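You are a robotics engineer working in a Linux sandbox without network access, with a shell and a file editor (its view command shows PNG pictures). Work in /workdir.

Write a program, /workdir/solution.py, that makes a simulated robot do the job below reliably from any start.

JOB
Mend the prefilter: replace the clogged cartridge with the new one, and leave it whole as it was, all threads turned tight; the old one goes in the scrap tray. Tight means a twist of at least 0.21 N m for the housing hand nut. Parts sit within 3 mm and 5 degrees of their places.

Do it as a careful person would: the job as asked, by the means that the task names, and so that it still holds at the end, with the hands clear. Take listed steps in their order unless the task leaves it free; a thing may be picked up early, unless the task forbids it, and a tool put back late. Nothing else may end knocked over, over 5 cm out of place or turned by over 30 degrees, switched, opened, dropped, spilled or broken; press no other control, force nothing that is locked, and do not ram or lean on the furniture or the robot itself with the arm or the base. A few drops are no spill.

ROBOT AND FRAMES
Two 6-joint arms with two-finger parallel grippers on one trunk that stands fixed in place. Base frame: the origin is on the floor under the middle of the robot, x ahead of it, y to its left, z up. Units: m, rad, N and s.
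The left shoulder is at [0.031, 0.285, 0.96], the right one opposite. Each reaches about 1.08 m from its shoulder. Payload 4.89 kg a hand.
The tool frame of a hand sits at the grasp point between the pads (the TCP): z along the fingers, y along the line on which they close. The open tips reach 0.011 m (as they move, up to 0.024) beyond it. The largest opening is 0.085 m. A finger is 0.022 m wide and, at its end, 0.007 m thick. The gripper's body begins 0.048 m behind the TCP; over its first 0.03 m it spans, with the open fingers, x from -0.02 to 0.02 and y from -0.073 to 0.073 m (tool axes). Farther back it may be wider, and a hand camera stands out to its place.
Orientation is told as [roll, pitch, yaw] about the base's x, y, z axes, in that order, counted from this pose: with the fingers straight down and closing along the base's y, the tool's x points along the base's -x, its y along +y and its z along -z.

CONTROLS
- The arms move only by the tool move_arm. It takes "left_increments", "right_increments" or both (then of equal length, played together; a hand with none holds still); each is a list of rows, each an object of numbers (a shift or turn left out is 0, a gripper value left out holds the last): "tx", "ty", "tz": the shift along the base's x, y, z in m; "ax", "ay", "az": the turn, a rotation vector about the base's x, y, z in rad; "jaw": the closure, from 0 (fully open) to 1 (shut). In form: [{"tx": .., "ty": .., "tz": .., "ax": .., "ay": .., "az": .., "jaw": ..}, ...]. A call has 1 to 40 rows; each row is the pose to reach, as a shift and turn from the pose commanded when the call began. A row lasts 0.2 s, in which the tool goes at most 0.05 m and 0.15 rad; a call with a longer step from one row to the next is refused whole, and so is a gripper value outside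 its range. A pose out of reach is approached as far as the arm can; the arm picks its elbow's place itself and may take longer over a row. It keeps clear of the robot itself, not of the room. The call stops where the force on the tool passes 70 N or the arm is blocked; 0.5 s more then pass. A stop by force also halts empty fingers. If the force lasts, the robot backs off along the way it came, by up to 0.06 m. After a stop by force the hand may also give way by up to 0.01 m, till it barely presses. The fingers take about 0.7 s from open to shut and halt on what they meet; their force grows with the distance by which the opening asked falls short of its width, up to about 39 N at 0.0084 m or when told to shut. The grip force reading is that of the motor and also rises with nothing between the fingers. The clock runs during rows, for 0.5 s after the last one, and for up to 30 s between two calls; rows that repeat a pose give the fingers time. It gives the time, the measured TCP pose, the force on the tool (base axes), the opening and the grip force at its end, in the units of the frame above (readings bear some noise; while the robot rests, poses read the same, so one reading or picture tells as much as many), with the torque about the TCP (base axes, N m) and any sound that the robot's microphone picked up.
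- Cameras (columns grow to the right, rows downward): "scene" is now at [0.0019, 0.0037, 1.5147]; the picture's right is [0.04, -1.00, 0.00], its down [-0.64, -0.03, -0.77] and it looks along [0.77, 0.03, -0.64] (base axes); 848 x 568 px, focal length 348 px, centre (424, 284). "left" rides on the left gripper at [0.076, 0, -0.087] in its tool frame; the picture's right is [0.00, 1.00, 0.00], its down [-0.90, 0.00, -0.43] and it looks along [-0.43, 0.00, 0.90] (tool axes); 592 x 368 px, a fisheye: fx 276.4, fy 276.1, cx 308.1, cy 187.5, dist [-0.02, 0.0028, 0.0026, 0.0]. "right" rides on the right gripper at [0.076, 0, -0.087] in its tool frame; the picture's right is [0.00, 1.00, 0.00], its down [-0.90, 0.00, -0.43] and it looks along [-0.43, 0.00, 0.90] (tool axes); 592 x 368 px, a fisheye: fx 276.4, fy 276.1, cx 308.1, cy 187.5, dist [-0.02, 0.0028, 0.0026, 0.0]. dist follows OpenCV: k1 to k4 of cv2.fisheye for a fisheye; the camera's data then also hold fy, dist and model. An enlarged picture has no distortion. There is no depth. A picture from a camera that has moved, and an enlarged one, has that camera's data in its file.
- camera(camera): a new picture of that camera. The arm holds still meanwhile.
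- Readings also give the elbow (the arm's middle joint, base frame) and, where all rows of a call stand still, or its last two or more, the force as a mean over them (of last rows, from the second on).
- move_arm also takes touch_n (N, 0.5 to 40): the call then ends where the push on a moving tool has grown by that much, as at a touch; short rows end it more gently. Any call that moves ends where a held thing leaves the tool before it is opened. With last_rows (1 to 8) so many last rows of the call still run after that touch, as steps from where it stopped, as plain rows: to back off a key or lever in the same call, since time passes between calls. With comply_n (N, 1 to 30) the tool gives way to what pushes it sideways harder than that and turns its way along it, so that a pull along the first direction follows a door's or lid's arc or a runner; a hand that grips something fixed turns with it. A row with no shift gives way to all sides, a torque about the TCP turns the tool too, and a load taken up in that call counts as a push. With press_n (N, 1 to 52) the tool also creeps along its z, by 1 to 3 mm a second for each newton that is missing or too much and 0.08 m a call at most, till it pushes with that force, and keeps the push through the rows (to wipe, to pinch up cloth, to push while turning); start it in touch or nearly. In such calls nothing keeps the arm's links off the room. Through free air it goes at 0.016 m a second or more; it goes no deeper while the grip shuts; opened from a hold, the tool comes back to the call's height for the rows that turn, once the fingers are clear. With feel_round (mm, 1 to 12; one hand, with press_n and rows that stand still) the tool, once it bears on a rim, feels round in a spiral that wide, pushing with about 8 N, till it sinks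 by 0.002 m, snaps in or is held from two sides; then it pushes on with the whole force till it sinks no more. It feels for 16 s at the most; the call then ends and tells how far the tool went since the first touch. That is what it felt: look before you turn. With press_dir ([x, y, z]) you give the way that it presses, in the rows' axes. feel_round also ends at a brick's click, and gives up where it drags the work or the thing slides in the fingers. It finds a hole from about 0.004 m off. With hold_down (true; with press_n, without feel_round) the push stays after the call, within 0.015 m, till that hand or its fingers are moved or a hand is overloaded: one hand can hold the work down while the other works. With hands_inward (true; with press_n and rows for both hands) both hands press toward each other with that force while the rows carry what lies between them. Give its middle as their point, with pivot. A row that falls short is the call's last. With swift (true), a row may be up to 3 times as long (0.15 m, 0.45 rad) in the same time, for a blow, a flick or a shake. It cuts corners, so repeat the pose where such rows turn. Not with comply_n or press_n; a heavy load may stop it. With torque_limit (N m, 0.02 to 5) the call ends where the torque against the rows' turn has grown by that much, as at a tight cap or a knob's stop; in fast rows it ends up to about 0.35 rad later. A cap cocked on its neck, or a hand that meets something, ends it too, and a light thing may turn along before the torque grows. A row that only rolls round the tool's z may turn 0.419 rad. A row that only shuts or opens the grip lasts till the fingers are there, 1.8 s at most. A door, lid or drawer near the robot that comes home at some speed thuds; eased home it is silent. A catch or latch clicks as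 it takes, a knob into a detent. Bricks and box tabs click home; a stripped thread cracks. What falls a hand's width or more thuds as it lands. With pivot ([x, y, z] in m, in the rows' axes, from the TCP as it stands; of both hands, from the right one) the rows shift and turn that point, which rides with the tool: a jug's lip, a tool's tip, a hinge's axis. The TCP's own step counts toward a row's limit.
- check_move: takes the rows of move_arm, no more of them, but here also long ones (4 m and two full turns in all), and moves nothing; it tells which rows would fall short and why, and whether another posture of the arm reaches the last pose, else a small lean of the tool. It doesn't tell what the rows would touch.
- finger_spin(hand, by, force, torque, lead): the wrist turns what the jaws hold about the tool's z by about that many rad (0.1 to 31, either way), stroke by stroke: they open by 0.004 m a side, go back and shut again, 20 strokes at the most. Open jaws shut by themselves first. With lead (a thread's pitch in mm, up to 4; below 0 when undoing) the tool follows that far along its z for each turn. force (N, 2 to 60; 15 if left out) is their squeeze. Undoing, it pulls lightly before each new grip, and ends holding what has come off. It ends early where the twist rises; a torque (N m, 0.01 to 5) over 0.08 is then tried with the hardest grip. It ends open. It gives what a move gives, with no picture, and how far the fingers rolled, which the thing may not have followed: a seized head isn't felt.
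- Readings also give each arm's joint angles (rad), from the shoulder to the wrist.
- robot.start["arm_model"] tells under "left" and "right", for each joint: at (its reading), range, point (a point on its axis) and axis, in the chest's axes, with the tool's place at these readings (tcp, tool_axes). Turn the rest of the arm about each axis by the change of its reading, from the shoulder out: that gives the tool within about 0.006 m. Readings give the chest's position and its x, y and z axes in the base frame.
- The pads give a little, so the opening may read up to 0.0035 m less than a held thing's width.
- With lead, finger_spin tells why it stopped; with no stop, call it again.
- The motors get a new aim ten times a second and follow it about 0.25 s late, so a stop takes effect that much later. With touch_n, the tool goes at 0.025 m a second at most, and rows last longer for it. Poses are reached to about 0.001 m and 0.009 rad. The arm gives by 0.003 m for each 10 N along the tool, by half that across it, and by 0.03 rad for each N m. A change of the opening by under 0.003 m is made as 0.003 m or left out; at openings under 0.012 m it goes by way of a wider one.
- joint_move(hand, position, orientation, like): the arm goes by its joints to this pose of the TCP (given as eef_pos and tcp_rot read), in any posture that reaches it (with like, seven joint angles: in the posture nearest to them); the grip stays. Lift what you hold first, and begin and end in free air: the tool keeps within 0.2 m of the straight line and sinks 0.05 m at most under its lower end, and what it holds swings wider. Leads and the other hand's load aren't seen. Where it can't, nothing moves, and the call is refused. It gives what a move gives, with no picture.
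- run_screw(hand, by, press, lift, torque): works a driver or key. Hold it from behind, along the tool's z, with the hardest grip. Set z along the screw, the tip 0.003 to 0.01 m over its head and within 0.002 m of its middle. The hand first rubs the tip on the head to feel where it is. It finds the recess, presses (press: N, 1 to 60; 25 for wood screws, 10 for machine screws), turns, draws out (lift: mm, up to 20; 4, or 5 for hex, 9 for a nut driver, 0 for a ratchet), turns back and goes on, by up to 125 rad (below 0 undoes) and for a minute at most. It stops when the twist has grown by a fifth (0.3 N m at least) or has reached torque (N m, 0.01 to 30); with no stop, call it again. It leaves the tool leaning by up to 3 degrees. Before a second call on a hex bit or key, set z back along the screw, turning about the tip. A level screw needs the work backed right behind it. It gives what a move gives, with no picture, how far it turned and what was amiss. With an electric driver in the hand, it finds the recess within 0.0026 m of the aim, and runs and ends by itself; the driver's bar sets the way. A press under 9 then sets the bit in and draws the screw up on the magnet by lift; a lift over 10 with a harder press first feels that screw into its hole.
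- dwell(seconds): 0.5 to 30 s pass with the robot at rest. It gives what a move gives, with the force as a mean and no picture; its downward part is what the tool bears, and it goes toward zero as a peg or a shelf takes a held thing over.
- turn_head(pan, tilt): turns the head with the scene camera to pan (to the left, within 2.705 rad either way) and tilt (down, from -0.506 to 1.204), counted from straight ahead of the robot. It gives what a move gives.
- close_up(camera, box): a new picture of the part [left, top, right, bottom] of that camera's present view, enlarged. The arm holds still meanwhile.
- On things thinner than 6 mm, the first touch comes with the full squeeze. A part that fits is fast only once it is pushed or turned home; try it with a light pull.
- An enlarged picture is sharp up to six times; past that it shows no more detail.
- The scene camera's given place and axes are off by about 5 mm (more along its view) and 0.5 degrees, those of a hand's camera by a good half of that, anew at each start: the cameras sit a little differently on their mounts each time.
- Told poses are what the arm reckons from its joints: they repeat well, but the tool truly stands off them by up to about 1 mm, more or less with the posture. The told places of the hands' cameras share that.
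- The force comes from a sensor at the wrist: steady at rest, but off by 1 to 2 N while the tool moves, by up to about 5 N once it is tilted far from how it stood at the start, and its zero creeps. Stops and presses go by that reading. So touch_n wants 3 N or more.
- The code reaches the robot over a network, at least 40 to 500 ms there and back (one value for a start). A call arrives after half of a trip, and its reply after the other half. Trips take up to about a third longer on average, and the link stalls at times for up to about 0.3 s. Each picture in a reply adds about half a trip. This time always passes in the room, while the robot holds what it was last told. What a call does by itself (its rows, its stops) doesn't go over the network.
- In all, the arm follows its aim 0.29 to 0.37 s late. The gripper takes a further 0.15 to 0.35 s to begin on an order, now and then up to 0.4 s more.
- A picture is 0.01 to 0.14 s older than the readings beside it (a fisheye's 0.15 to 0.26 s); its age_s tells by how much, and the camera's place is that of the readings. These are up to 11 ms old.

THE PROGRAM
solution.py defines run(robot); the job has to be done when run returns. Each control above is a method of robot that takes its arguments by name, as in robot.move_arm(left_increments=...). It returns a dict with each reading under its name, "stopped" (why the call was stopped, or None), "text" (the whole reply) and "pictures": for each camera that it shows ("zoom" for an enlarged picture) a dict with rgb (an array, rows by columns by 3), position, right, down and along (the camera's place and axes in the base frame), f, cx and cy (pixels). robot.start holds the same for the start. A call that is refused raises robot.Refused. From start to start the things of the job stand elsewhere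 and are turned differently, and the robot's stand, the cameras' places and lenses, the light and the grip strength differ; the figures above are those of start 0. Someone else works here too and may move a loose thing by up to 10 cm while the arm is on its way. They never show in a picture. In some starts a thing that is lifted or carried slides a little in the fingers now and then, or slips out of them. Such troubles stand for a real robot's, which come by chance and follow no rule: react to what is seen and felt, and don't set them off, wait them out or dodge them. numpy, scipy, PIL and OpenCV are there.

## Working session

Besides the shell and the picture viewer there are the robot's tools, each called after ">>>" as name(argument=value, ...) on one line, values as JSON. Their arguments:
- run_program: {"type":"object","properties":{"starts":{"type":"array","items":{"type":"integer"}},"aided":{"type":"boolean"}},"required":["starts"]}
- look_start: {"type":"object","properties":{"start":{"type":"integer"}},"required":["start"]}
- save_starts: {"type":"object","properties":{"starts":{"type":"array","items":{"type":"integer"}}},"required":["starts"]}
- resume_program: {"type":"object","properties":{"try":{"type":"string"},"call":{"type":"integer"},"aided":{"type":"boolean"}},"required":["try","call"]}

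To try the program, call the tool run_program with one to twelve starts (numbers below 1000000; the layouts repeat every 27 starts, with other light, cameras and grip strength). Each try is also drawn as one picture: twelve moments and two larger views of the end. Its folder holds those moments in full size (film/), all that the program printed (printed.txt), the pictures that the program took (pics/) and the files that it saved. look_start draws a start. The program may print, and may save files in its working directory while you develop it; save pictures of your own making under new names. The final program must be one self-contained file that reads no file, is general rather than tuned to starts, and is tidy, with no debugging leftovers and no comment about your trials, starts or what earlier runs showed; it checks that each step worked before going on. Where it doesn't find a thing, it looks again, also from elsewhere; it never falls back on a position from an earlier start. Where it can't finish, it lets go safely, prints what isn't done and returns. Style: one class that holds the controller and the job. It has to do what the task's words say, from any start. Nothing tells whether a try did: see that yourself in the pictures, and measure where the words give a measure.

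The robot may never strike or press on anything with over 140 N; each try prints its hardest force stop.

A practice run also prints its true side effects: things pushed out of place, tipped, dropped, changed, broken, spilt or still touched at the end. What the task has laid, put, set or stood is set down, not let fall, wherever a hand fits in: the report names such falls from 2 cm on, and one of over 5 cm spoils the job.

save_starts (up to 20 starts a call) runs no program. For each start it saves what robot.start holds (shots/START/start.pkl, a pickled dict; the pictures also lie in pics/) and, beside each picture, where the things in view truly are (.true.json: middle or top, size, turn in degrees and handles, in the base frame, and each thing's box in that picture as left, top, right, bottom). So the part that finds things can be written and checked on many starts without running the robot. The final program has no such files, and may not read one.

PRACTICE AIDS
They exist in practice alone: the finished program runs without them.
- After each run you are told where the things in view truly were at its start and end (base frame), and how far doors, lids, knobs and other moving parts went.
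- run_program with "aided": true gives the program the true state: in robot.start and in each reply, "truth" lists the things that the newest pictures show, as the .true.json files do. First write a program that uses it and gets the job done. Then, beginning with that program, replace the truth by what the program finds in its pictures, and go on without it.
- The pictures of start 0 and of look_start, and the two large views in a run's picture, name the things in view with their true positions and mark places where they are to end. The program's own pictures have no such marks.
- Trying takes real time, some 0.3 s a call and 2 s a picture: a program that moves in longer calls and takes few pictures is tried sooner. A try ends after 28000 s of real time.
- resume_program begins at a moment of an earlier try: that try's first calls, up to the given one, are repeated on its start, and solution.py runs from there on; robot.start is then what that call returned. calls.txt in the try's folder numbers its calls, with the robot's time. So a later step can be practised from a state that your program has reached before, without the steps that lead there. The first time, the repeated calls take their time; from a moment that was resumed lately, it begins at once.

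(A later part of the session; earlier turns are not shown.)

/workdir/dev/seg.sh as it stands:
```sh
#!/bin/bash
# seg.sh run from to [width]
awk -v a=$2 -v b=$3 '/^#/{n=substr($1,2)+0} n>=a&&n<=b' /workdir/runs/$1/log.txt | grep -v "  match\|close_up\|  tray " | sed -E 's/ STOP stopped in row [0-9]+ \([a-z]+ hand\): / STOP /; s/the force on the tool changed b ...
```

>>> run_program(starts=[124,125,126,127,128,129,130,131,132,133,134,140])

```text
start 124: the program ran to its end; ended at 1215 s after 553 calls; force stops 0; side effects: none; picture: runs/031_start124/film.png
truly, at the start (base frame, m): new cartridge middle [0.747, -0.24, 0.772], turned 170.0 degrees; filter housing middle [0.8, -0.06, 0.813], turned -90.0 degrees; housing hand nut middle [0.8, -0.06, 0.861], turned -90.0 degrees; scrap tray inside top [0.803, 0.159, 0.744], turned 2.0 degrees
truly, at the end (base frame, m): new cartridge middle [0.8, -0.06, 0.806], turned -178.0 degrees; filter housing middle [0.801, -0.06, 0.813], turned 124.0 degrees; housing hand nut middle [0.8, -0.06, 0.861], turned -25.0 degrees; clogged cartridge middle [0.806, 0.161, 0.776], turned -84.0 degrees; scrap tray inside top [0.803, 0.159, 0.744], turned 2.0 degrees
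#69 Could not yet undo the hand nut: the hand nut has slipped out of the fingers
#105 Could not yet take the housing off: the housing has slipped out of the fingers
#230 Could not yet put the housing back: the housing has slipped out of the fingers
#263 Could not yet put the housing back: the housing has slipped out of the fingers
#532 Could not yet screw the hand nut tight: the check afterwards failed

start 125: the program ran to its end; ended at 617 s after 269 calls; force stops 0; side effects: none; picture: runs/031_start125/film.png
truly, at the start (base frame, m): new cartridge middle [0.908, -0.075, 0.772], turned -90.0 degrees; filter housing middle [0.85, 0.04, 0.813], turned -90.0 degrees; housing hand nut middle [0.85, 0.04, 0.861], turned -90.0 degrees; scrap tray inside top [0.859, 0.23, 0.744], turned -31.0 degrees
truly, at the end (base frame, m): new cartridge middle [0.85, 0.04, 0.806], turned -81.0 degrees; filter housing middle [0.851, 0.04, 0.813], turned -94.0 degrees; housing hand nut middle [0.85, 0.04, 0.861], turned 123.0 degrees; clogged cartridge middle [0.864, 0.231, 0.776], turned -78.0 degrees; scrap tray inside top [0.859, 0.23, 0.744], turned -31.0 degrees
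#94 Could not yet take the housing off: the housing has slipped out of the fingers

start 126: the program ran to its end; ended at 668 s after 243 calls; force stops 0; side effects: none; picture: runs/031_start126/film.png
truly, at the start (base frame, m): new cartridge middle [0.767, -0.284, 0.772], turned 14.0 degrees; filter housing middle [0.85, -0.06, 0.813], turned -90.0 degrees; housing hand nut middle [0.85, -0.06, 0.861], turned -90.0 degrees; scrap tray inside top [0.848, 0.098, 0.744], turned -7.0 degrees
truly, at the end (base frame, m): new cartridge middle [0.85, -0.06, 0.806], turned 27.0 degrees; filter housing middle [0.851, -0.06, 0.813], turned -90.0 degrees; housing hand nut middle [0.85, -0.06, 0.861], turned 108.0 degrees; clogged cartridge middle [0.851, 0.099, 0.776], turned -81.0 degrees; scrap tray inside top [0.848, 0.098, 0.744], turned -7.0 degrees
#167 Could not yet put the housing back: the right camera does not find the housing where it should be

start 127: the program ran to its end; ended at 496 s after 313 calls; force stops 0; side effects: none; picture: runs/031_start127/film.png
truly, at the start (base frame, m): new cartridge middle [0.793, -0.267, 0.772], turned -146.0 degrees; filter housing middle [0.8, -0.11, 0.813], turned -90.0 degrees; housing hand nut middle [0.8, -0.11, 0.861], turned -90.0 degrees; scrap tray inside top [0.743, 0.115, 0.744], turned 7.0 degrees; scrap tray middle [0.743, 0.115, 0.755], turned -83.0 degrees
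truly, at the end (base frame, m): new cartridge middle [0.888, -0.162, 0.761], turned 155.0 degrees; filter housing middle [0.887, -0.455, 0.779], turned -114.0 degrees; housing hand nut middle [0.815, -0.372, 0.749], turned 99.0 degrees; clogged cartridge middle [0.749, 0.116, 0.776], turned -72.0 degrees; scrap tray inside top [0.743, 0.115, 0.744], turned 7.0 degrees
#151 Could not yet fit the new cartridge: the new cartridge has slipped out of the fingers
#165 Could not yet fit the new cartridge: the new cartridge is out of reach
#190 Could not yet fit the new cartridge: the new cartridge is out of reach
#215 Could not yet fit the new cartridge: the new cartridge is out of reach
#251 Could not yet fit the new cartridge: the new cartridge is out of reach
#313 Could not yet fit the new cartridge: the new cartridge is not to be seen
#313 Not done: fit the new cartridge; put the housing back; screw the hand nut tight

start 128: the program ran to its end; ended at 578 s after 271 calls; force stops 0; side effects: none; picture: runs/031_start128/film.png
truly, at the start (base frame, m): new cartridge middle [0.843, -0.211, 0.772], turned -149.0 degrees; filter housing middle [0.85, -0.06, 0.813], turned -90.0 degrees; housing hand nut middle [0.85, -0.06, 0.861], turned -90.0 degrees; scrap tray inside top [0.838, 0.134, 0.744], turned -21.0 degrees
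truly, at the end (base frame, m): new cartridge middle [0.85, -0.06, 0.806], turned -137.0 degrees; filter housing middle [0.851, -0.06, 0.813], turned -68.0 degrees; housing hand nut middle [0.85, -0.06, 0.861], turned 116.0 degrees; clogged cartridge middle [0.842, 0.137, 0.776], turned -79.0 degrees; scrap tray inside top [0.838, 0.134, 0.744], turned -21.0 degrees
#168 Could not yet put the housing back: the right camera does not find the housing where it should be
#187 Could not yet put the housing back: the housing has slipped out of the fingers

start 129: the program ran to its end; ended at 814 s after 345 calls; force stops 0; side effects: none; picture: runs/031_start129/film.png
truly, at the start (base frame, m): new cartridge middle [0.887, -0.226, 0.772], turned -26.0 degrees; filter housing middle [0.85, 0.04, 0.813], turned -90.0 degrees; housing hand nut middle [0.85, 0.04, 0.861], turned -90.0 degrees; scrap tray inside top [0.795, 0.281, 0.744], turned 7.0 degrees
truly, at the end (base frame, m): new cartridge middle [0.85, 0.04, 0.806], turned -8.0 degrees; filter housing middle [0.85, 0.04, 0.813], turned 26.0 degrees; housing hand nut middle [0.85, 0.04, 0.861], turned 105.0 degrees; clogged cartridge middle [0.803, 0.285, 0.776], turned -72.0 degrees; scrap tray inside top [0.795, 0.281, 0.744], turned 7.0 degrees
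#177 Could not yet put the housing back: the housing has slipped out of the fingers

start 130: the program ran to its end; ended at 644 s after 246 calls; force stops 0; side effects: none; picture: runs/031_start130/film.png
truly, at the start (base frame, m): new cartridge middle [0.883, -0.163, 0.772], turned 112.0 degrees; filter housing middle [0.75, -0.06, 0.813], turned -90.0 degrees; housing hand nut middle [0.75, -0.06, 0.861], turned -90.0 degrees; scrap tray inside top [0.757, 0.188, 0.744], turned 18.0 degrees; scrap tray middle [0.757, 0.188, 0.755], turned -72.0 degrees
truly, at the end (base frame, m): new cartridge middle [0.75, -0.06, 0.806], turned 123.0 degrees; filter housing middle [0.751, -0.06, 0.813], turned -90.0 degrees; housing hand nut middle [0.75, -0.06, 0.861], turned 100.0 degrees; clogged cartridge middle [0.758, 0.188, 0.776], turned -73.0 degrees; scrap tray inside top [0.757, 0.188, 0.744], turned 18.0 degrees
#169 Could not yet put the housing back: the right camera does not find the housing where it should be

start 131: the program ran to its end; ended at 583 s after 239 calls; force stops 0; side effects: none; picture: runs/031_start131/film.png
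truly, at the start (base frame, m): new cartridge middle [0.792, -0.212, 0.772], turned -87.0 degrees; filter housing middle [0.85, -0.06, 0.813], turned -90.0 degrees; housing hand nut middle [0.85, -0.06, 0.861], turned -90.0 degrees; scrap tray inside top [0.8, 0.13, 0.744], turned -12.0 degrees; scrap tray middle [0.8, 0.13, 0.755], turned -102.0 degrees
truly, at the end (base frame, m): new cartridge middle [0.85, -0.06, 0.806], turned -76.0 degrees; filter housing middle [0.851, -0.06, 0.813], turned -86.0 degrees; housing hand nut middle [0.85, -0.06, 0.861], turned 115.0 degrees; clogged cartridge middle [0.804, 0.131, 0.776], turned -79.0 degrees; scrap tray inside top [0.8, 0.13, 0.744], turned -12.0 degrees

start 132: the program ran to its end; ended at 572 s after 236 calls; force stops 0; side effects: none; picture: runs/031_start132/film.png
truly, at the start (base frame, m): new cartridge middle [0.817, -0.151, 0.772], turned 129.0 degrees; filter housing middle [0.8, -0.01, 0.813], turned -90.0 degrees; housing hand nut middle [0.8, -0.01, 0.861], turned -90.0 degrees; scrap tray inside top [0.773, 0.22, 0.744], turned -27.0 degrees; scrap tray middle [0.773, 0.22, 0.755], turned -117.0 degrees
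truly, at the end (base frame, m): new cartridge middle [0.8, -0.01, 0.806], turned 134.0 degrees; filter housing middle [0.8, -0.01, 0.813], turned -89.0 degrees; housing hand nut middle [0.8, -0.01, 0.861], turned 115.0 degrees; clogged cartridge middle [0.777, 0.221, 0.776], turned -74.0 degrees; scrap tray inside top [0.773, 0.22, 0.744], turned -27.0 degrees

start 133: the program ran to its end; ended at 554 s after 245 calls; force stops 0; side effects: none; picture: runs/031_start133/film.png
truly, at the start (base frame, m): new cartridge middle [0.75, -0.132, 0.772], turned 149.0 degrees; filter housing middle [0.85, 0.04, 0.813], turned -90.0 degrees; housing hand nut middle [0.85, 0.04, 0.861], turned -90.0 degrees; scrap tray inside top [0.826, 0.295, 0.744], turned -8.0 degrees; scrap tray middle [0.826, 0.295, 0.755], turned -98.0 degrees
truly, at the end (base frame, m): new cartridge middle [0.85, 0.039, 0.806], turned 163.0 degrees; filter housing middle [0.85, 0.04, 0.813], turned -89.0 degrees; housing hand nut middle [0.85, 0.04, 0.861], turned 107.0 degrees; clogged cartridge middle [0.833, 0.3, 0.776], turned -72.0 degrees; scrap tray inside top [0.826, 0.295, 0.744], turned -8.0 degrees
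#141 Could not yet fit the new cartridge: the left camera does not find the new cartridge where it should be

start 134: the program ran to its end; ended at 740 s after 404 calls; force stops 0; side effects: none; picture: runs/031_start134/film.png
truly, at the start (base frame, m): new cartridge middle [0.853, -0.264, 0.772], turned 118.0 degrees; filter housing middle [0.8, -0.01, 0.813], turned -90.0 degrees; housing hand nut middle [0.8, -0.01, 0.861], turned -90.0 degrees; scrap tray inside top [0.798, 0.176, 0.744], turned 7.0 degrees
truly, at the end (base frame, m): new cartridge middle [0.8, -0.01, 0.806], turned 135.0 degrees; filter housing middle [0.801, -0.01, 0.813], turned -88.0 degrees; housing hand nut middle [0.89, -0.371, 0.755], turned -174.0 degrees; clogged cartridge middle [0.8, 0.178, 0.776], turned -75.0 degrees; scrap tray inside top [0.798, 0.176, 0.744], turned 7.0 degrees
#151 Could not yet put the clogged cartridge in the scrap tray: the clogged cartridge is not to be seen
#170 Could not yet put the clogged cartridge in the scrap tray: the clogged cartridge is not to be seen
#189 Could not yet put the clogged cartridge in the scrap tray: the clogged cartridge is not to be seen
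#208 Could not yet put the clogged cartridge in the scrap tray: the clogged cartridge is not to be seen
#227 Could not yet put the clogged cartridge in the scrap tray: the clogged cartridge is not to be seen
#246 Could not yet put the clogged cartridge in the scrap tray: the clogged cartridge is not to be seen
#312 Could not yet screw the hand nut tight: the hand nut has slipped out of the fingers
#353 Could not yet screw the hand nut tight: the right arm was stopped: stopped in row 14 (right hand): the arm was blocked; the commanded pose is now the measured one
#365 Could not yet screw the hand nut tight: the right arm was stopped: stopped in row 14 (right hand): the arm was blocked; the commanded pose is now the measured one
#377 Could not yet screw the hand nut tight: the right arm was stopped: stopped in row 15 (right hand): the arm was blocked (forearm on something outside); the commanded pose 
#389 Could not yet screw the hand nut tight: the right arm was stopped: stopped in row 14 (right hand): the arm was blocked; the commanded pose is now the measured one
#401 Could not yet screw the hand nut tight: the right arm was stopped: stopped in row 14 (right hand): the arm was blocked; the commanded pose is now the measured one
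#404 Not done: put the clogged cartridge in the scrap tray; screw the hand nut tight

start 140: the program ran to its end; ended at 606 s after 236 calls; force stops 0; side effects: none; picture: runs/031_start140/film.png
truly, at the start (base frame, m): new cartridge middle [0.759, 0.202, 0.772], turned 114.0 degrees; filter housing middle [0.85, 0.09, 0.813], turned -90.0 degrees; housing hand nut middle [0.85, 0.09, 0.861], turned -90.0 degrees; scrap tray inside top [0.812, 0.357, 0.744], turned -29.0 degrees
truly, at the end (base frame, m): new cartridge middle [0.85, 0.09, 0.806], turned 108.0 degrees; filter housing middle [0.85, 0.09, 0.813], turned -90.0 degrees; housing hand nut middle [0.85, 0.09, 0.861], turned 98.0 degrees; clogged cartridge middle [0.817, 0.357, 0.776], turned -72.0 degrees; scrap tray inside top [0.812, 0.357, 0.744], turned -29.0 degrees
```

```bash
cd /workdir && grep -n "^#14[5-9] \|^#15[0-9] \|^#16[0-5] " -A4 runs/031_start127/log.txt | cut -c1-200 | head -70
```

```text
227:#145 305.8 approach>descend>feel_to R p[0.7936,-0.2658,0.7942] r[-0.003,-0.005,0.0] F[-0.4,-0.1,0.4] Tz0.01 w0.0616
228:#146  inspect>close_look>look close_up {'camera': 'right','box': [210,136,399,333]}
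229-     fit new cartridge [0.7937, -0.2661, 0.8041] axis [0.0, 0.0] q 0.80 moved [0.5, -0.2, -0.5] 
230:#147 307.6 put_on>approach>go R p[0.7938,-0.2658,0.7944] r[-0.003,0.003,0.0] F[-0.4,-0.1,-0.3] Tz-0.01 w0.0616
231:#148 309.1 put_on>lift>set_jaws R p[0.7938,-0.2658,0.7945] r[-0.003,0.003,0.0] F[-0.7,0.1,-0.2] Tz-0.01 w0.0416
232:#149 310.6 put_on>lift>feel_to R p[0.7938,-0.2658,0.809] r[-0.005,0.003,0.0] F[-0.3,0.3,-1.7] Tz-0.03 w0.0416
233:#150 314.2 lift>rise>go R p[0.7936,-0.2657,0.9485] r[-0.005,0.003,0.0] F[0.0,0.3,-1.5] Tz-0.02 w0.0416
234:#151 315.6 carry>travel>go R p[0.7952,-0.2267,0.9483] r[0.0,0.004,0.05] F[-0.1,-0.1,0.0] Tz-0.04 w0.0 STOP stopped in row 5 (right hand): the held thing left the tool; the commanded pose is now th
235-Could not yet fit the new cartridge: the new cartridge has slipped out of the fingers
236:#152 316.9 let_go>set_jaws R p[0.7951,-0.2262,0.9482] r[0.0,0.004,0.05] F[-0.6,-0.3,0.0] Tz-0.02 w0.0161
237:#153 320.3 rest>travel>go R p[0.5104,-0.3906,1.1197] r[0.004,0.0,0.0] F[-0.1,-0.1,-0.4] Tz-0.01 w0.0161
238:#154  viewpoints>overview>look close_up {'camera': 'scene','box': [228,230,717,374]}
239-     tray True [0.748, 0.117, 0.77] [0.141, 0.142] None pipes [0.02, 1.0, 0.0]
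240:#155  inspect>close_look>look close_up {'camera': 'scene','box': [442,241,492,291]}
241-     fit new cartridge [0.7979, -0.0954, 0.833] axis [-0.074, 0.184] q 0.17 moved [-1.9, 14.0, -24.7] 
242-     match new cartridge [0.8088, 0.1276, 0.8082] [0.0, 0.0, 1.0] score 0.39 
243:#156  inspect>close_look>look close_up {'camera': 'scene','box': [349,253,399,303]}
244-     fit new cartridge [0.8013, 0.1277, 0.8082] axis [0.0, 0.0] q 0.16 moved [-7.5, 0.1, -0.0] 
245-     match new cartridge [0.8013, 0.1277, 0.8082] [0.0, 0.0, 1.0] score 0.31 
246-     match new cartridge [0.8928, -0.1754, 0.8042] [0.0, 0.0, 1.0] score 0.37 
247:#157  inspect>close_look>look close_up {'camera': 'scene','box': [462,236,512,286]}
248-     fit new cartridge [0.9031, -0.1743, 0.8042] axis [0.0, 0.0] q 0.18 moved [10.3, 1.1, -0.0] 
249-     match new cartridge [0.9031, -0.1743, 0.8042] [0.0, 0.0, 1.0] score 0.07 
250-     match new cartridge [0.9048, 0.0706, 0.8042] [0.0, 0.0, 1.0] score 0.34 
251:#158  inspect>close_look>look close_up {'camera': 'scene','box': [375,233,425,283]}
252-     fit new cartridge [0.9266, 0.0625, 0.8042] axis [0.0, 0.0] q 0.23 moved [21.8, -8.1, -0.0] 
253-     match new cartridge [0.9266, 0.0625, 0.8042] [0.0, 0.0, 1.0] score 0.16 
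254-     match new cartridge [0.9026, -0.1345, 0.762] [0.59, 0.81, 0.0] score 0.48 
255:#159  inspect>close_look>look close_up {'camera': 'scene','box': [457,245,507,295]}
256-     fit new cartridge [0.8735, -0.1892, 0.762] axis [-0.428, -0.904] q 0.71 moved [-10.3, -28.7, -0.0] 
257-     match new cartridge [0.8735, -0.1892, 0.762] [-0.43, -0.9, -0.01] score 0.62 
258-     match new cartridge [0.8088, 0.1276, 0.7442] [0.0, 0.0, -1.0] score 0.39 
259:#160  inspect>close_look>look close_up {'camera': 'scene','box': [349,253,399,303]}
260-     fit new cartridge [0.8008, 0.1269, 0.7442] axis [0.0, 0.0] q 0.15 moved [-8.0, -0.7, -0.0] 
261-     match new cartridge [0.8008, 0.1269, 0.7442] [0.0, 0.0, -1.0] score 0.32 
262-     match new cartridge [0.8928, -0.1754, 0.7402] [0.0, 0.0, -1.0] score 0.37 
263:#161  inspect>close_look>look close_up {'camera': 'scene','box': [462,236,512,286]}
264-     fit new cartridge [0.9111, -0.1623, 0.7402] axis [0.0, 0.0] q 0.16 moved [18.3, 13.1, 0.0] 
265-     match new cartridge [0.9111, -0.1623, 0.7402] [0.0, 0.0, -1.0] score 0.10 
266-     match new cartridge [0.9048, 0.0706, 0.7402] [0.0, 0.0, -1.0] score 0.34 
267:#162  inspect>close_look>look close_up {'camera': 'scene','box': [375,233,425,283]}
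268-     fit new cartridge [0.9272, 0.0625, 0.7402] axis [0.0, 0.0] q 0.20 moved [22.4, -8.1, 0.0] 
269-     match new cartridge [0.9272, 0.0625, 0.7402] [0.0, 0.0, -1.0] score 0.16 
270-     match hand nut [0.8118, -0.3704, 0.7592] [0.0, 0.0, 1.0] score 0.98 
271:#163  inspect>close_look>look close_up {'camera': 'scene','box': [540,268,590,318]}
272-     fit hand nut [0.8128, -0.3699, 0.7592] axis [0.0, 0.0] q 0.81 moved [1.0, 0.4, 0.0] 
273-     match hand nut [0.8128, -0.3699, 0.7592] [0.0, 0.0, 1.0] score 0.99 
274-     match housing [0.8868, -0.4544, 0.8182] [0.0, 0.0, 1.0] score 0.97 
275:#164  inspect>close_look>look close_up {'camera': 'scene','box': [558,231,616,285]}
276-     fit housing [0.8846, -0.4536, 0.8182] axis [0.0, 0.0] q 0.80 moved [-2.3, 0.8, 0.0] 
277-     match housing [0.8846, -0.4536, 0.8182] [0.0, 0.0, 1.0] score 0.94 
278-     match clogged cartridge [0.7518, 0.1186, 0.8082] [0.0, 0.0, 1.0] score 0.80 
279:#165  inspect>close_look>look close_up {'camera': 'scene','box': [350,267,401,319]}
280-     fit clogged cartridge [0.751, 0.1179, 0.8082] axis [0.0, 0.0] q 0.76 moved [-0.8, -0.7, -0.0] 
281-     match clogged cartridge [0.751, 0.1179, 0.8082] [0.0, 0.0, 1.0] score 0.77 
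282-Could not yet fit the new cartridge: the new cartridge is out of reach
283-#166  viewpoints>overview>look close_up {'camera': 'scene','box': [228,230,717,374]}
```

View /workdir/runs/031_start127/film.png

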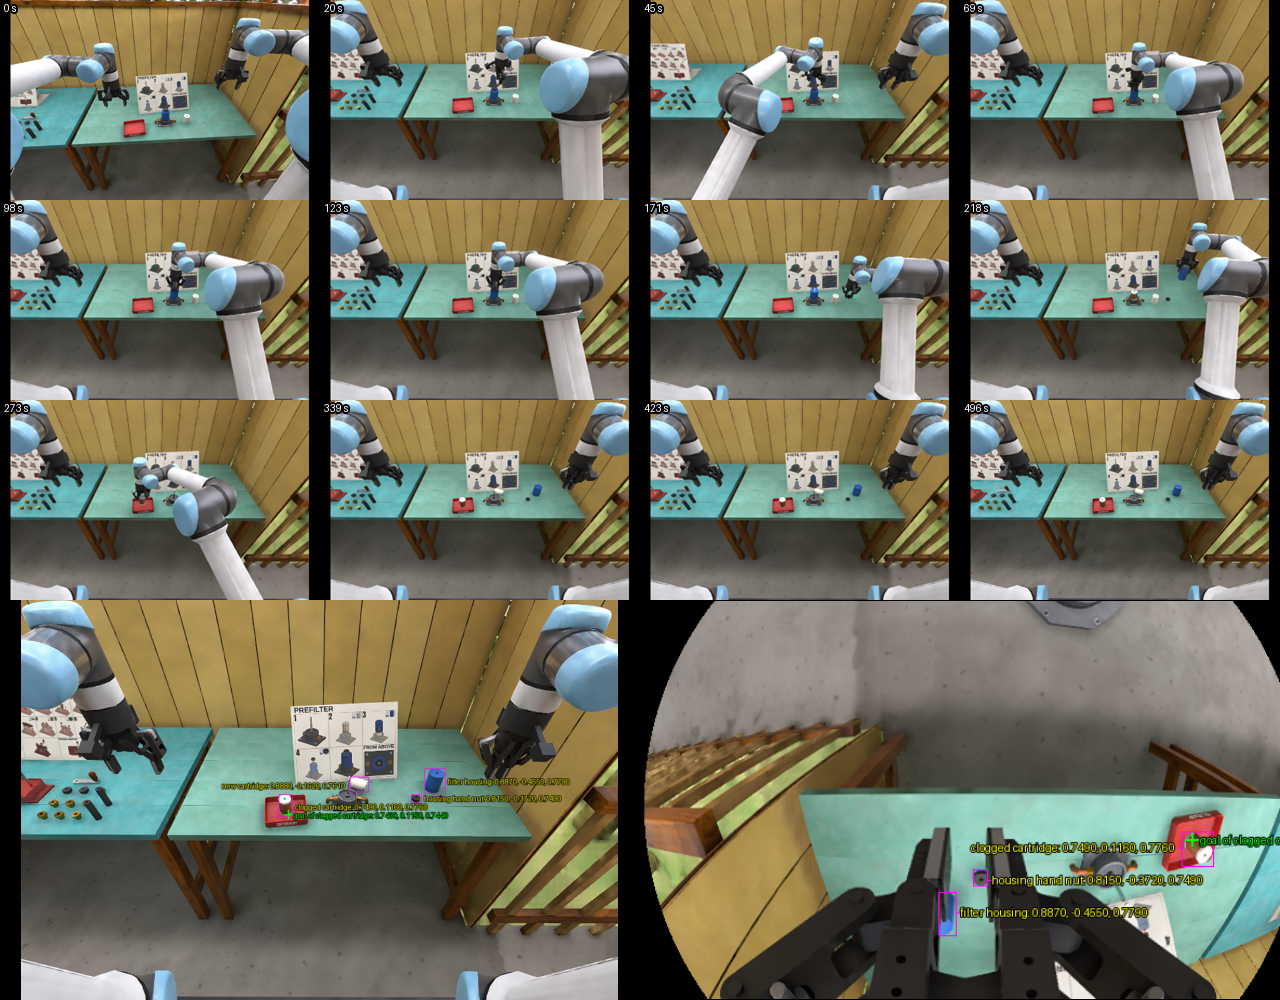

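View /workdir/runs/031_start134/film.png

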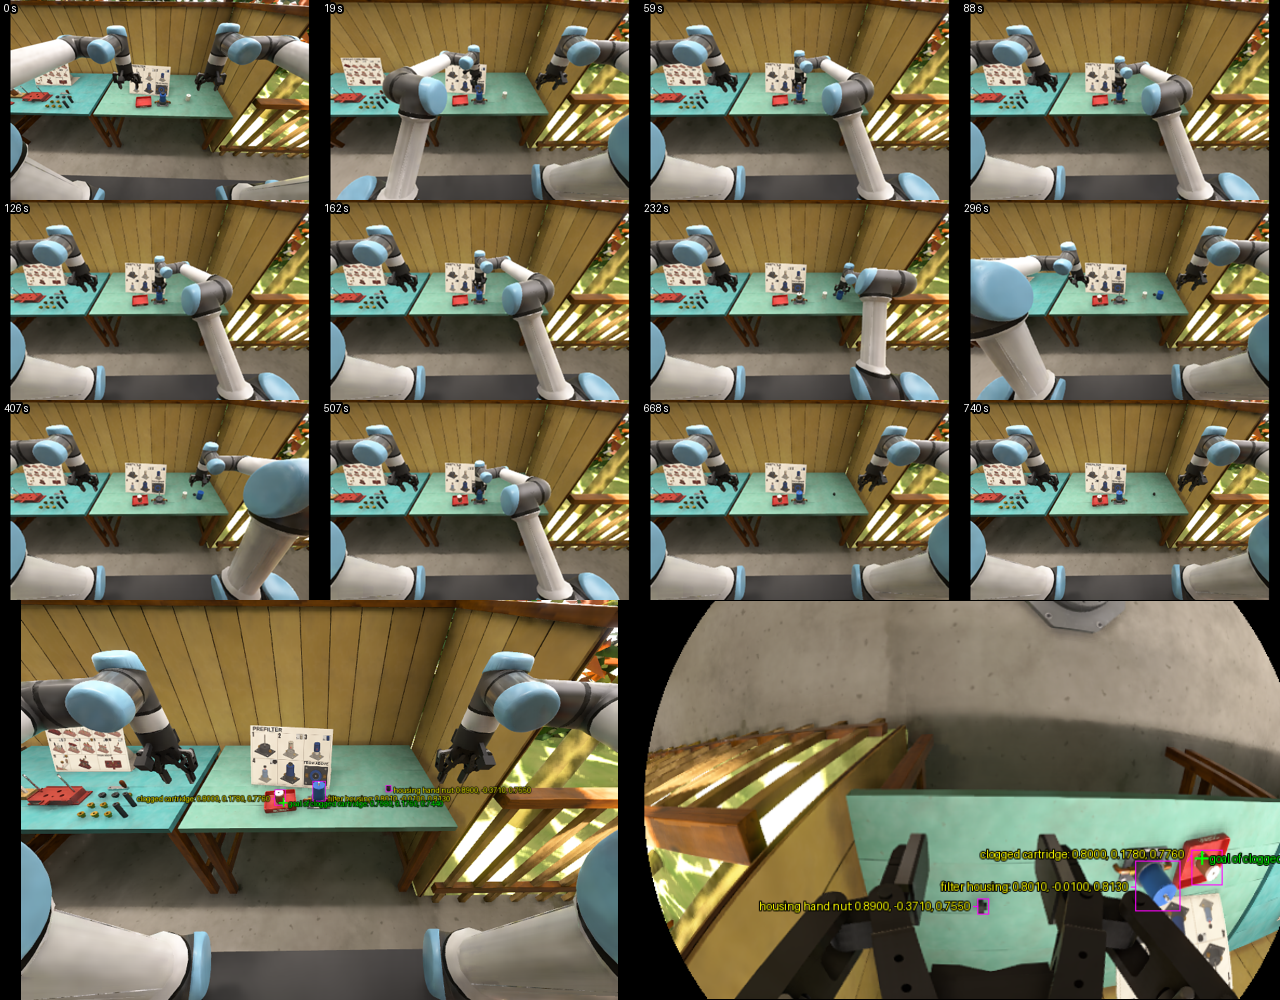

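```bash
cd /workdir && dev/seg.sh 031_start134 132 151 200 | head -70; echo ......; dev/seg.sh 031_start134 309 356 220 | grep -v "match\|close_up" | head -70
```

```text
#132 291.2 rest>travel>go L p[0.5099,0.3897,1.1196] r[0.007,0.005,0.003] F[0.0,0.3,-0.1] Tz0.0 w0.0612
     fit clogged cartridge [0.8001, -0.0138, 0.8516] axis [0.0, 0.0] q 0.10 moved [-0.0, -3.9, -6.5] 
     fit hand nut [0.8881, -0.3736, 0.7591] axis [0.0, 0.0] q 0.84 moved [4.0, -0.7, 0.0] 
     fit housing [0.8474, -0.4123, 0.8181] axis [0.0, 0.0] q 0.80 moved [-0.7, -0.4, 0.0] 
     fit new cartridge [0.8539, -0.2616, 0.8041] axis [0.0, 0.0] q 0.65 moved [-3.2, 0.2, 0.0] 
#138 296.0 viewpoints>travel>go L p[0.6801,0.2704,1.0203] r[-0.005,-0.122,-0.002] F[-0.2,0.8,0.3] Tz-0.01 w0.0612
#139  survey>viewpoints>look camera {'camera': 'left'}
     fit clogged cartridge [0.8001, -0.0042, 0.8547] axis [0.0, 0.0] q 0.11 moved [-0.0, 5.7, -3.4] 
#141 298.8 viewpoints>travel>go L p[0.6802,0.09,1.0197] r[0.0,-0.12,-0.002] F[0.1,1.5,-0.5] Tz-0.02 w0.0612
#142  survey>viewpoints>look camera {'camera': 'left'}
     fit clogged cartridge [0.8001, -0.0057, 0.8525] axis [0.0, 0.0] q 0.19 moved [-0.0, 4.2, -5.6] 
#144 302.7 rest>travel>go L p[0.5098,0.3902,1.1204] r[-0.002,0.002,0.007] F[0.3,0.1,-0.1] Tz0.01 w0.0612
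#145 305.3 viewpoints>travel>go R p[0.6798,-0.2894,1.0196] r[0.003,-0.119,0.002] F[-0.3,-0.5,-0.3] Tz0.02 w0.0756
#146  survey>viewpoints>look camera {'camera': 'right'}
     fit clogged cartridge [0.8001, -0.0065, 0.8762] axis [0.0, 0.0] q 0.06 moved [-0.0, 3.4, 18.1] 
#148 308.1 viewpoints>travel>go R p[0.6804,-0.1101,1.0204] r[-0.003,-0.118,0.0] F[-0.4,-0.8,0.3] Tz0.01 w0.0756
#149  survey>viewpoints>look camera {'camera': 'right'}
     fit clogged cartridge [0.8001, -0.0101, 0.8449] axis [0.0, 0.0] q 0.14 moved [-0.0, -0.3, -13.2] 
#151 311.8 rest>travel>go R p[0.5098,-0.3902,1.1204] r[0.002,-0.002,0.004] F[0.0,-0.1,-0.6] Tz0.01 w0.0756
Could not yet put the clogged cartridge in the scrap tray: the clogged cartridge is not to be seen
......
#309 539.2 put_on>lift>set_jaws R p[0.8876,-0.3763,0.7668] r[0.0,-0.002,-0.108] F[0.5,-0.3,-0.3] Tz0.03 w0.0312
#310 540.8 put_on>lift>feel_to R p[0.8874,-0.3762,0.7808] r[0.0,-0.002,-0.108] F[0.0,0.2,-0.7] Tz0.0 w0.0312
#311 544.3 lift>rise>go R p[0.8871,-0.3763,0.9221] r[-0.002,0.005,-0.108] F[0.3,-0.6,-1.0] Tz-0.02 w0.0312
#312 546.1 carry>travel>go R p[0.8759,-0.3263,0.9219] r[-0.003,0.005,-0.051] F[0.6,-0.7,-0.2] Tz0.0 w0.0 STOP the held thing left the tool; the commanded pose is now the ['heard: thud']
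Could not yet screw the hand nut tight: the hand nut has slipped out of the fingers
#313 547.7 let_go>set_jaws R p[0.8756,-0.3261,0.9224] r[-0.003,0.005,-0.051] F[0.5,-0.5,-0.2] Tz-0.01 w0.016
#314 551.4 rest>travel>go R p[0.5099,-0.3902,1.12] r[-0.004,0.002,-0.005] F[0.6,0.2,-0.9] Tz-0.01 w0.016
     fit hand nut [0.7998, -0.0026, 0.899] axis [-0.081, 0.144] q 0.31 moved [-0.3, 7.3, 8.0] 
     fit hand nut [0.9843, -0.3522, 0.7591] axis [0.0, 0.0] q 0.57 moved [1.2, -0.4, 0.0] 
     fit hand nut [0.9758, -0.3497, 0.7593] axis [-0.694, 0.234] q 0.48 moved [-7.3, 2.2, 0.0] 
     fit hand nut [0.9862, -0.3532, 0.7561] axis [0.919, -0.371] q 0.41 moved [6.1, -1.3, -0.0] 
     fit hand nut [0.9948, -0.3559, 0.7401] axis [0.0, 0.0] q 0.80 moved [2.7, -1.0, 0.0] 
#321 559.1 stand_up>approach>set_jaws R p[0.51,-0.3902,1.12] r[-0.004,0.002,0.003] F[0.6,0.2,-1.1] Tz-0.01 w0.0508
#322 563.2 approach>travel>go R p[0.9858,-0.3545,0.9224] r[0.011,-0.801,-0.112] F[-1.5,-0.9,0.9] Tz0.0 w0.0508
#323 569.1 approach>descend>feel_to R p[0.985,-0.3552,0.7999] r[0.011,-0.801,-0.112] F[-1.1,-1.1,0.6] Tz0.01 w0.0508
     fit hand nut [0.9961, -0.3598, 0.739] axis [0.0, 0.0] q 0.68 moved [1.3, -3.9, -1.1] 
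#325 571.3 stand_up>approach>go R p[0.9866,-0.3585,0.7986] r[-0.004,-0.803,-0.103] F[-1.7,-0.9,0.9] Tz0.0 w0.0508
#326 573.6 approach>descend>feel_to R p[0.9867,-0.3588,0.7644] r[-0.004,-0.803,-0.103] F[-1.5,-1.5,1.0] Tz0.08 w0.0508
     fit hand nut [0.9953, -0.3601, 0.7396] axis [0.0, 0.0] q 0.53 moved [-0.9, -0.3, 0.5] 
#328 575.3 stand_up>approach>go R p[0.9862,-0.3594,0.7645] r[-0.004,-0.803,-0.103] F[-1.5,-1.5,1.0] Tz0.06 w0.0508
#329 577.4 stand_up>lift>set_jaws R p[0.9862,-0.3594,0.7645] r[-0.004,-0.803,-0.103] F[-1.3,-1.7,0.4] Tz0.07 w0.032
#330 578.9 stand_up>lift>feel_to R p[0.9861,-0.3593,0.7793] r[-0.004,-0.803,-0.103] F[-1.3,-1.0,0.2] Tz0.0 w0.032
#331 582.4 lift>rise>go R p[0.9862,-0.3597,0.9194] r[-0.004,-0.803,-0.103] F[-1.3,-0.9,-0.4] Tz-0.01 w0.032
#332 584.8 carry>travel>go R p[0.9839,-0.3596,0.919] r[0.006,-0.093,-0.108] F[0.7,0.0,-0.4] Tz-0.01 w0.032 ['right hand out of reach,approached as far as the arm can: row 8 (row 8: joint 3 at its end (1 is at the shoulde
#333 586.6 carry>travel>go R p[0.982,-0.3595,0.9179] r[-0.014,-0.082,0.244] F[1.0,0.2,-1.0] Tz-0.03 w0.032 ['right hand out of reach,approached as far as the arm can: row 5 (row 5: joint 3 at its end (1 is at the shoulde
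#334 588.0 carry>travel>go R p[0.971,-0.3593,0.918] r[-0.063,-0.026,0.359] F[0.9,0.0,-0.2] Tz-0.01 w0.032 ['right hand out of reach,approached as far as the arm can: row 3 (row 3: joint 3 at its end (1 is at the shoulder
#335 592.1 carry>travel>go R p[0.8857,-0.3571,0.9191] r[0.01,0.77,1.683] F[1.8,-2.5,1.2] Tz-0.26 w0.032
#336 598.2 carry>descend>feel_to R p[0.885,-0.3567,0.7918] r[0.009,0.77,1.683] F[1.5,-2.2,0.9] Tz-0.21 w0.032
     fit hand nut [0.8878, -0.3809, 0.7828] axis [0.106, -0.994] q 0.62 moved [0.2, 0.6, 4.5] 
#338 600.5 set_down>line_up>go R p[0.8847,-0.3566,0.7843] r[0.005,0.784,1.679] F[1.6,-2.1,0.8] Tz-0.23 w0.032
#339 602.4 park>set_down>feel_to R p[0.8851,-0.3565,0.7647] r[0.004,0.784,1.677] F[1.6,-1.9,3.0] Tz-0.24 w0.032 STOP touch
#340 603.7 set_down>release>set_jaws R p[0.8851,-0.3565,0.7646] r[0.006,0.784,1.679] F[1.8,-2.1,1.7] Tz-0.23 w0.0508
#341 606.2 travel>rise>go R p[0.8856,-0.357,0.9233] r[0.004,0.784,1.679] F[2.0,-2.7,0.7] Tz-0.28 w0.0508
#342 609.0 rest>travel>go R p[0.8854,-0.3566,0.9233] r[0.0,0.004,1.677] F[0.6,0.0,-0.1] Tz0.0 w0.0508
#343 613.2 rest>travel>go R p[0.8855,-0.357,0.9234] r[0.0,-0.001,0.149] F[1.1,-0.3,-0.6] Tz0.0 w0.0508
#344 616.9 rest>travel>go R p[0.5096,-0.3906,1.1201] r[-0.002,0.0,-0.002] F[1.1,0.3,-0.9] Tz-0.01 w0.0508
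     fit hand nut [0.8775, -0.3625, 0.7591] axis [0.0, 0.0] q 0.37 moved [-15.6, 10.4, 0.0] 
     fit hand nut [0.8791, -0.3633, 0.7593] axis [-0.53, 0.539] q 0.44 moved [-11.0, 6.6, 0.0] 
     fit hand nut [0.8751, -0.3621, 0.7593] axis [-0.739, 0.137] q 0.43 moved [3.0, -1.2, 0.0] 
     fit hand nut [0.8921, -0.3768, 0.7561] axis [0.124, -0.992] q 0.68 moved [2.0, -6.9, -0.0] 
     fit hand nut [0.8823, -0.3726, 0.7401] axis [0.0, 0.0] q 0.36 moved [-19.8, 3.2, 0.0] 
#351 624.0 stand_up>approach>set_jaws R p[0.5097,-0.3905,1.12] r[-0.002,0.002,-0.002] F[1.0,0.3,-0.7] Tz-0.01 w0.0508
#352 628.2 approach>travel>go R p[0.5098,-0.3904,1.1202] r[0.005,0.0,1.567] F[0.7,0.0,-0.9] Tz0.01 w0.0508
#353 631.4 approach>travel>go R p[0.8611,-0.3785,0.9403] r[0.009,-0.598,1.683] F[-1.8,1.2,-1.7] Tz-0.09 w0.0508 STOP the arm was blocked; the commanded pose is now the measure ['the right forearm leant on something,up to
Could not yet screw the hand nut tight: the right arm was stopped: stopped in row 14 (right hand): the arm was blocked; the commanded pose is now the measured one
#354 633.8 rest>travel>go R p[0.861,-0.3787,0.9401] r[-0.002,0.002,1.686] F[1.2,-0.4,-0.7] Tz0.01 w0.0508 ['the right forearm leant on something,up to 6 N']
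#355 637.9 rest>travel>go R p[0.861,-0.3787,0.9406] r[-0.004,0.0,0.122] F[0.8,-0.1,-0.6] Tz-0.01 w0.0508
#356 641.7 rest>travel>go R p[0.5104,-0.3902,1.1195] r[0.002,-0.002,0.003] F[0.9,-0.1,-0.7] Tz-0.02 w0.0508
```

```bash
cd /workdir && grep "leant" runs/031_start134/log.txt | cut -c1-330; grep -l "leant" runs/0*/log.txt; sed -n '/^#132 /,/^#138 /p' runs/031_start134/log.txt | cut -c1-170; ls runs/031_start134/ runs/031_start134/pics | head -20; cat dev/t_col.py dev/pic.py
```

```text
#353 631.4 approach>travel>go R p[0.8611,-0.3785,0.9403] r[0.009,-0.598,1.683] F[-1.8,1.2,-1.7] Tz-0.09 w0.0508 STOP stopped in row 14 (right hand): the arm was blocked; the commanded pose is now the measure ['the right forearm leant on something,up to 31 N']
#354 633.8 rest>travel>go R p[0.861,-0.3787,0.9401] r[-0.002,0.002,1.686] F[1.2,-0.4,-0.7] Tz0.01 w0.0508 ['the right forearm leant on something,up to 6 N']
#365 655.9 approach>travel>go R p[0.8721,-0.376,0.9351] r[0.01,-0.609,1.69] F[-1.0,1.6,-1.8] Tz-0.03 w0.0508 STOP stopped in row 14 (right hand): the arm was blocked; the commanded pose is now the measure ['the right forearm leant on something,up to 34 N']
#366 658.3 rest>travel>go R p[0.8722,-0.3775,0.9355] r[-0.005,0.0,1.693] F[1.5,0.2,-0.7] Tz0.01 w0.0508 ['the right forearm leant on something,up to 16 N']
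#377 680.6 approach>travel>go R p[0.8822,-0.3721,0.9318] r[-0.001,-0.625,1.704] F[-1.7,2.2,-2.2] Tz-0.06 w0.0508 STOP stopped in row 15 (right hand): the arm was blocked (forearm on something outside); the co ['the right forearm leant on something,up to 55 N','hardest press of base,trunk or arm so far: 40 N']
#378 682.9 rest>travel>go R p[0.8821,-0.3744,0.9319] r[-0.005,-0.005,1.702] F[0.7,-0.1,-1.0] Tz0.02 w0.0508 ['the right forearm leant on something,up to 12 N','hardest press of base,trunk or arm so far: 40 N']
#389 705.2 approach>travel>go R p[0.8629,-0.3784,0.9396] r[0.011,-0.597,1.686] F[-1.7,1.9,-1.3] Tz-0.07 w0.0508 STOP stopped in row 14 (right hand): the arm was blocked; the commanded pose is now the measure ['the right forearm leant on something,up to 33 N','hardest press of base,trunk or arm so far: 40 N']
#401 730.0 approach>travel>go R p[0.8602,-0.3792,0.9394] r[0.012,-0.593,1.677] F[-1.2,1.5,-1.6] Tz-0.03 w0.0508 STOP stopped in row 14 (right hand): the arm was blocked; the commanded pose is now the measure ['the right forearm leant on something,up to 36 N','hardest press of base,trunk or arm so far: 40 N']
runs/017_start39/log.txt
runs/031_start124/log.txt
runs/031_start134/log.txt
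#132 291.2 rest>travel>go L p[0.5099,0.3897,1.1196] r[0.007,0.005,0.003] F[0.0,0.3,-0.1] Tz0.0 w0.0612
#133  viewpoints>overview>look close_up {'camera': 'scene','box': [237,241,616,353]}
     tray True [0.801, 0.179, 0.77] [0.139, 0.142] None pipes [0.02, -1.0, 0.0]
     match clogged cartridge [0.6351, -0.3759, 0.8041] [0.0, 0.0, 1.0] score 0.00 
     match clogged cartridge [0.6671, -0.4059, 0.7619] [1.0, 0.0, 0.0] score 0.00 
     match clogged cartridge [0.6351, -0.3759, 0.7401] [0.0, 0.0, -1.0] score 0.00 
#134  inspect>close_look>look close_up {'camera': 'scene','box': [407,249,457,299]}
     fit clogged cartridge [0.8001, -0.0138, 0.8516] axis [0.0, 0.0] q 0.10 moved [-0.0, -3.9, -6.5] 
     match hand nut [0.8841, -0.3729, 0.7591] [0.0, 0.0, 1.0] score 0.97 
#135  inspect>close_look>look close_up {'camera': 'scene','box': [510,258,560,308]}
     fit hand nut [0.8881, -0.3736, 0.7591] axis [0.0, 0.0] q 0.84 moved [4.0, -0.7, 0.0] 
     match hand nut [0.8881, -0.3736, 0.7591] [0.0, 0.0, 1.0] score 0.96 
     match housing [0.8481, -0.4119, 0.8181] [0.0, 0.0, 1.0] score 0.88 
#136  inspect>close_look>look close_up {'camera': 'scene','box': [518,248,568,298]}
     fit housing [0.8474, -0.4123, 0.8181] axis [0.0, 0.0] q 0.80 moved [-0.7, -0.4, 0.0] 
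     match housing [0.8474, -0.4123, 0.8181] [0.0, 0.0, 1.0] score 0.84 
     match new cartridge [0.8571, -0.2619, 0.8041] [0.0, 0.0, 1.0] score 0.80 
#137  inspect>close_look>look close_up {'camera': 'scene','box': [478,251,528,301]}
     fit new cartridge [0.8539, -0.2616, 0.8041] axis [0.0, 0.0] q 0.65 moved [-3.2, 0.2, 0.0] 
     match new cartridge [0.8539, -0.2616, 0.8041] [0.0, 0.0, 1.0] score 0.78 
#138 296.0 viewpoints>travel>go L p[0.6801,0.2704,1.0203] r[-0.005,-0.122,-0.002] F[-0.2,0.8,0.3] Tz-0.01 w0.0612
runs/031_start134/:
calls.txt
film
film.png
log.txt
pics
printed.txt
solution.py

runs/031_start134/pics:
000_left.json
000_left.png
000_right.json
000_right.png
000_scene.json
000_scene.png
005_scene.json
005_scene.png
006_zoom.json
006_zoom.png
import sys,json,glob,re; sys.path[:0]=['/workdir/dev','/workdir']
from main import *
from pic import pics
from PIL import Image
def ld(f):
    v=json.load(open(f[:-4]+'.json')); v={k:(np.array(x) if isinstance(x,list) else x) for k,x in v.items()}
    v['rgb']=np.array(Image.open(f).convert('RGB')); return v
def chroma(v):
    rgb = cv2.GaussianBlur(v['rgb'].astype(np.float32), (0, 0), 0.8) + 6.0
    red, blue = np.log(rgb[..., 0] / rgb[..., 1]), np.log(rgb[..., 2] / rgb[..., 1]); light=rgb.max(-1)
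    g=(red < -0.12) & (red > -0.55) & (blue < 0.02) & (blue > -0.35) & (light > 70)
    return np.stack([red,blue,light],-1),(np.median(red[g]),np.median(blue[g]),np.median(light[g]))
if __name__=='__main__':
  for run in sorted(glob.glob('runs/%s*'%sys.argv[1])):
    p=pics(run); L=open(run+'/log.txt').read().split('\n')
    i=max(k for k,l in enumerate(L) if 'Done: put the clogged' in l)
    k=next(k for k in range(i,len(L)) if 'overview' in L[k]); n=int(L[k].split()[0][1:])
    v=ld(p[n]); C,b=chroma(v); out=[run[-3:],np.round(b,2)]
    seen={}
    for l in L[k:k+60]:
        m=re.match(r'\s+fit (.*?) (\[.*?\]) axis \[0.0, 0.0\] q ([\d.]+)',l)
        if m and float(m[3])>.6: seen.setdefault(m[1],np.array(eval(m[2])))
    for part in (OLD,NEW,HOUSING,NUT):
        if part in seen:
            t=seen[part]; d=unit((v['position']-t)*[1,1,0]); s=PARTS[part]
            pts=np.array([t+s['radius']*(np.cos(a)*d+np.sin(a)*np.cross(UP,d))-f*s['body']*UP for a in (-.5,0,.5) for f in (.3,.5,.7)])
            c=PrefilterJob.sample(C,PrefilterJob.project(v,pts)); out+=[part[:3],np.round(np.median(c,0)/[1,1,b[2]],2)]
    t=seen[OLD]; pts=np.array([t+[x,y,-.064] for x,y in((0,.04),(0,-.04),(-.02,.04),(-.02,-.04))])
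    out+=['tray',np.round(np.median(PrefilterJob.sample(C,PrefilterJob.project(v,pts)),0)/[1,1,b[2]],2)]
    print(*out)
"""pic.py run call... -> file names of the pictures taken at these calls"""
import sys,glob,os
def pics(run):
    fs=sorted(f for f in glob.glob(run+'/pics/*.png') if not os.path.basename(f).startswith('000'))
    ns=[int(l.split()[0][1:]) for l in open(run+'/log.txt') if l.startswith('#') and (' close_up {' in l or ' camera {' in l)]
    return dict(zip(ns,fs[-len(ns):]))
if __name__=='__main__':
    p=pics(sys.argv[1]); print(' '.join(p[int(n)] for n in sys.argv[2:]))
```

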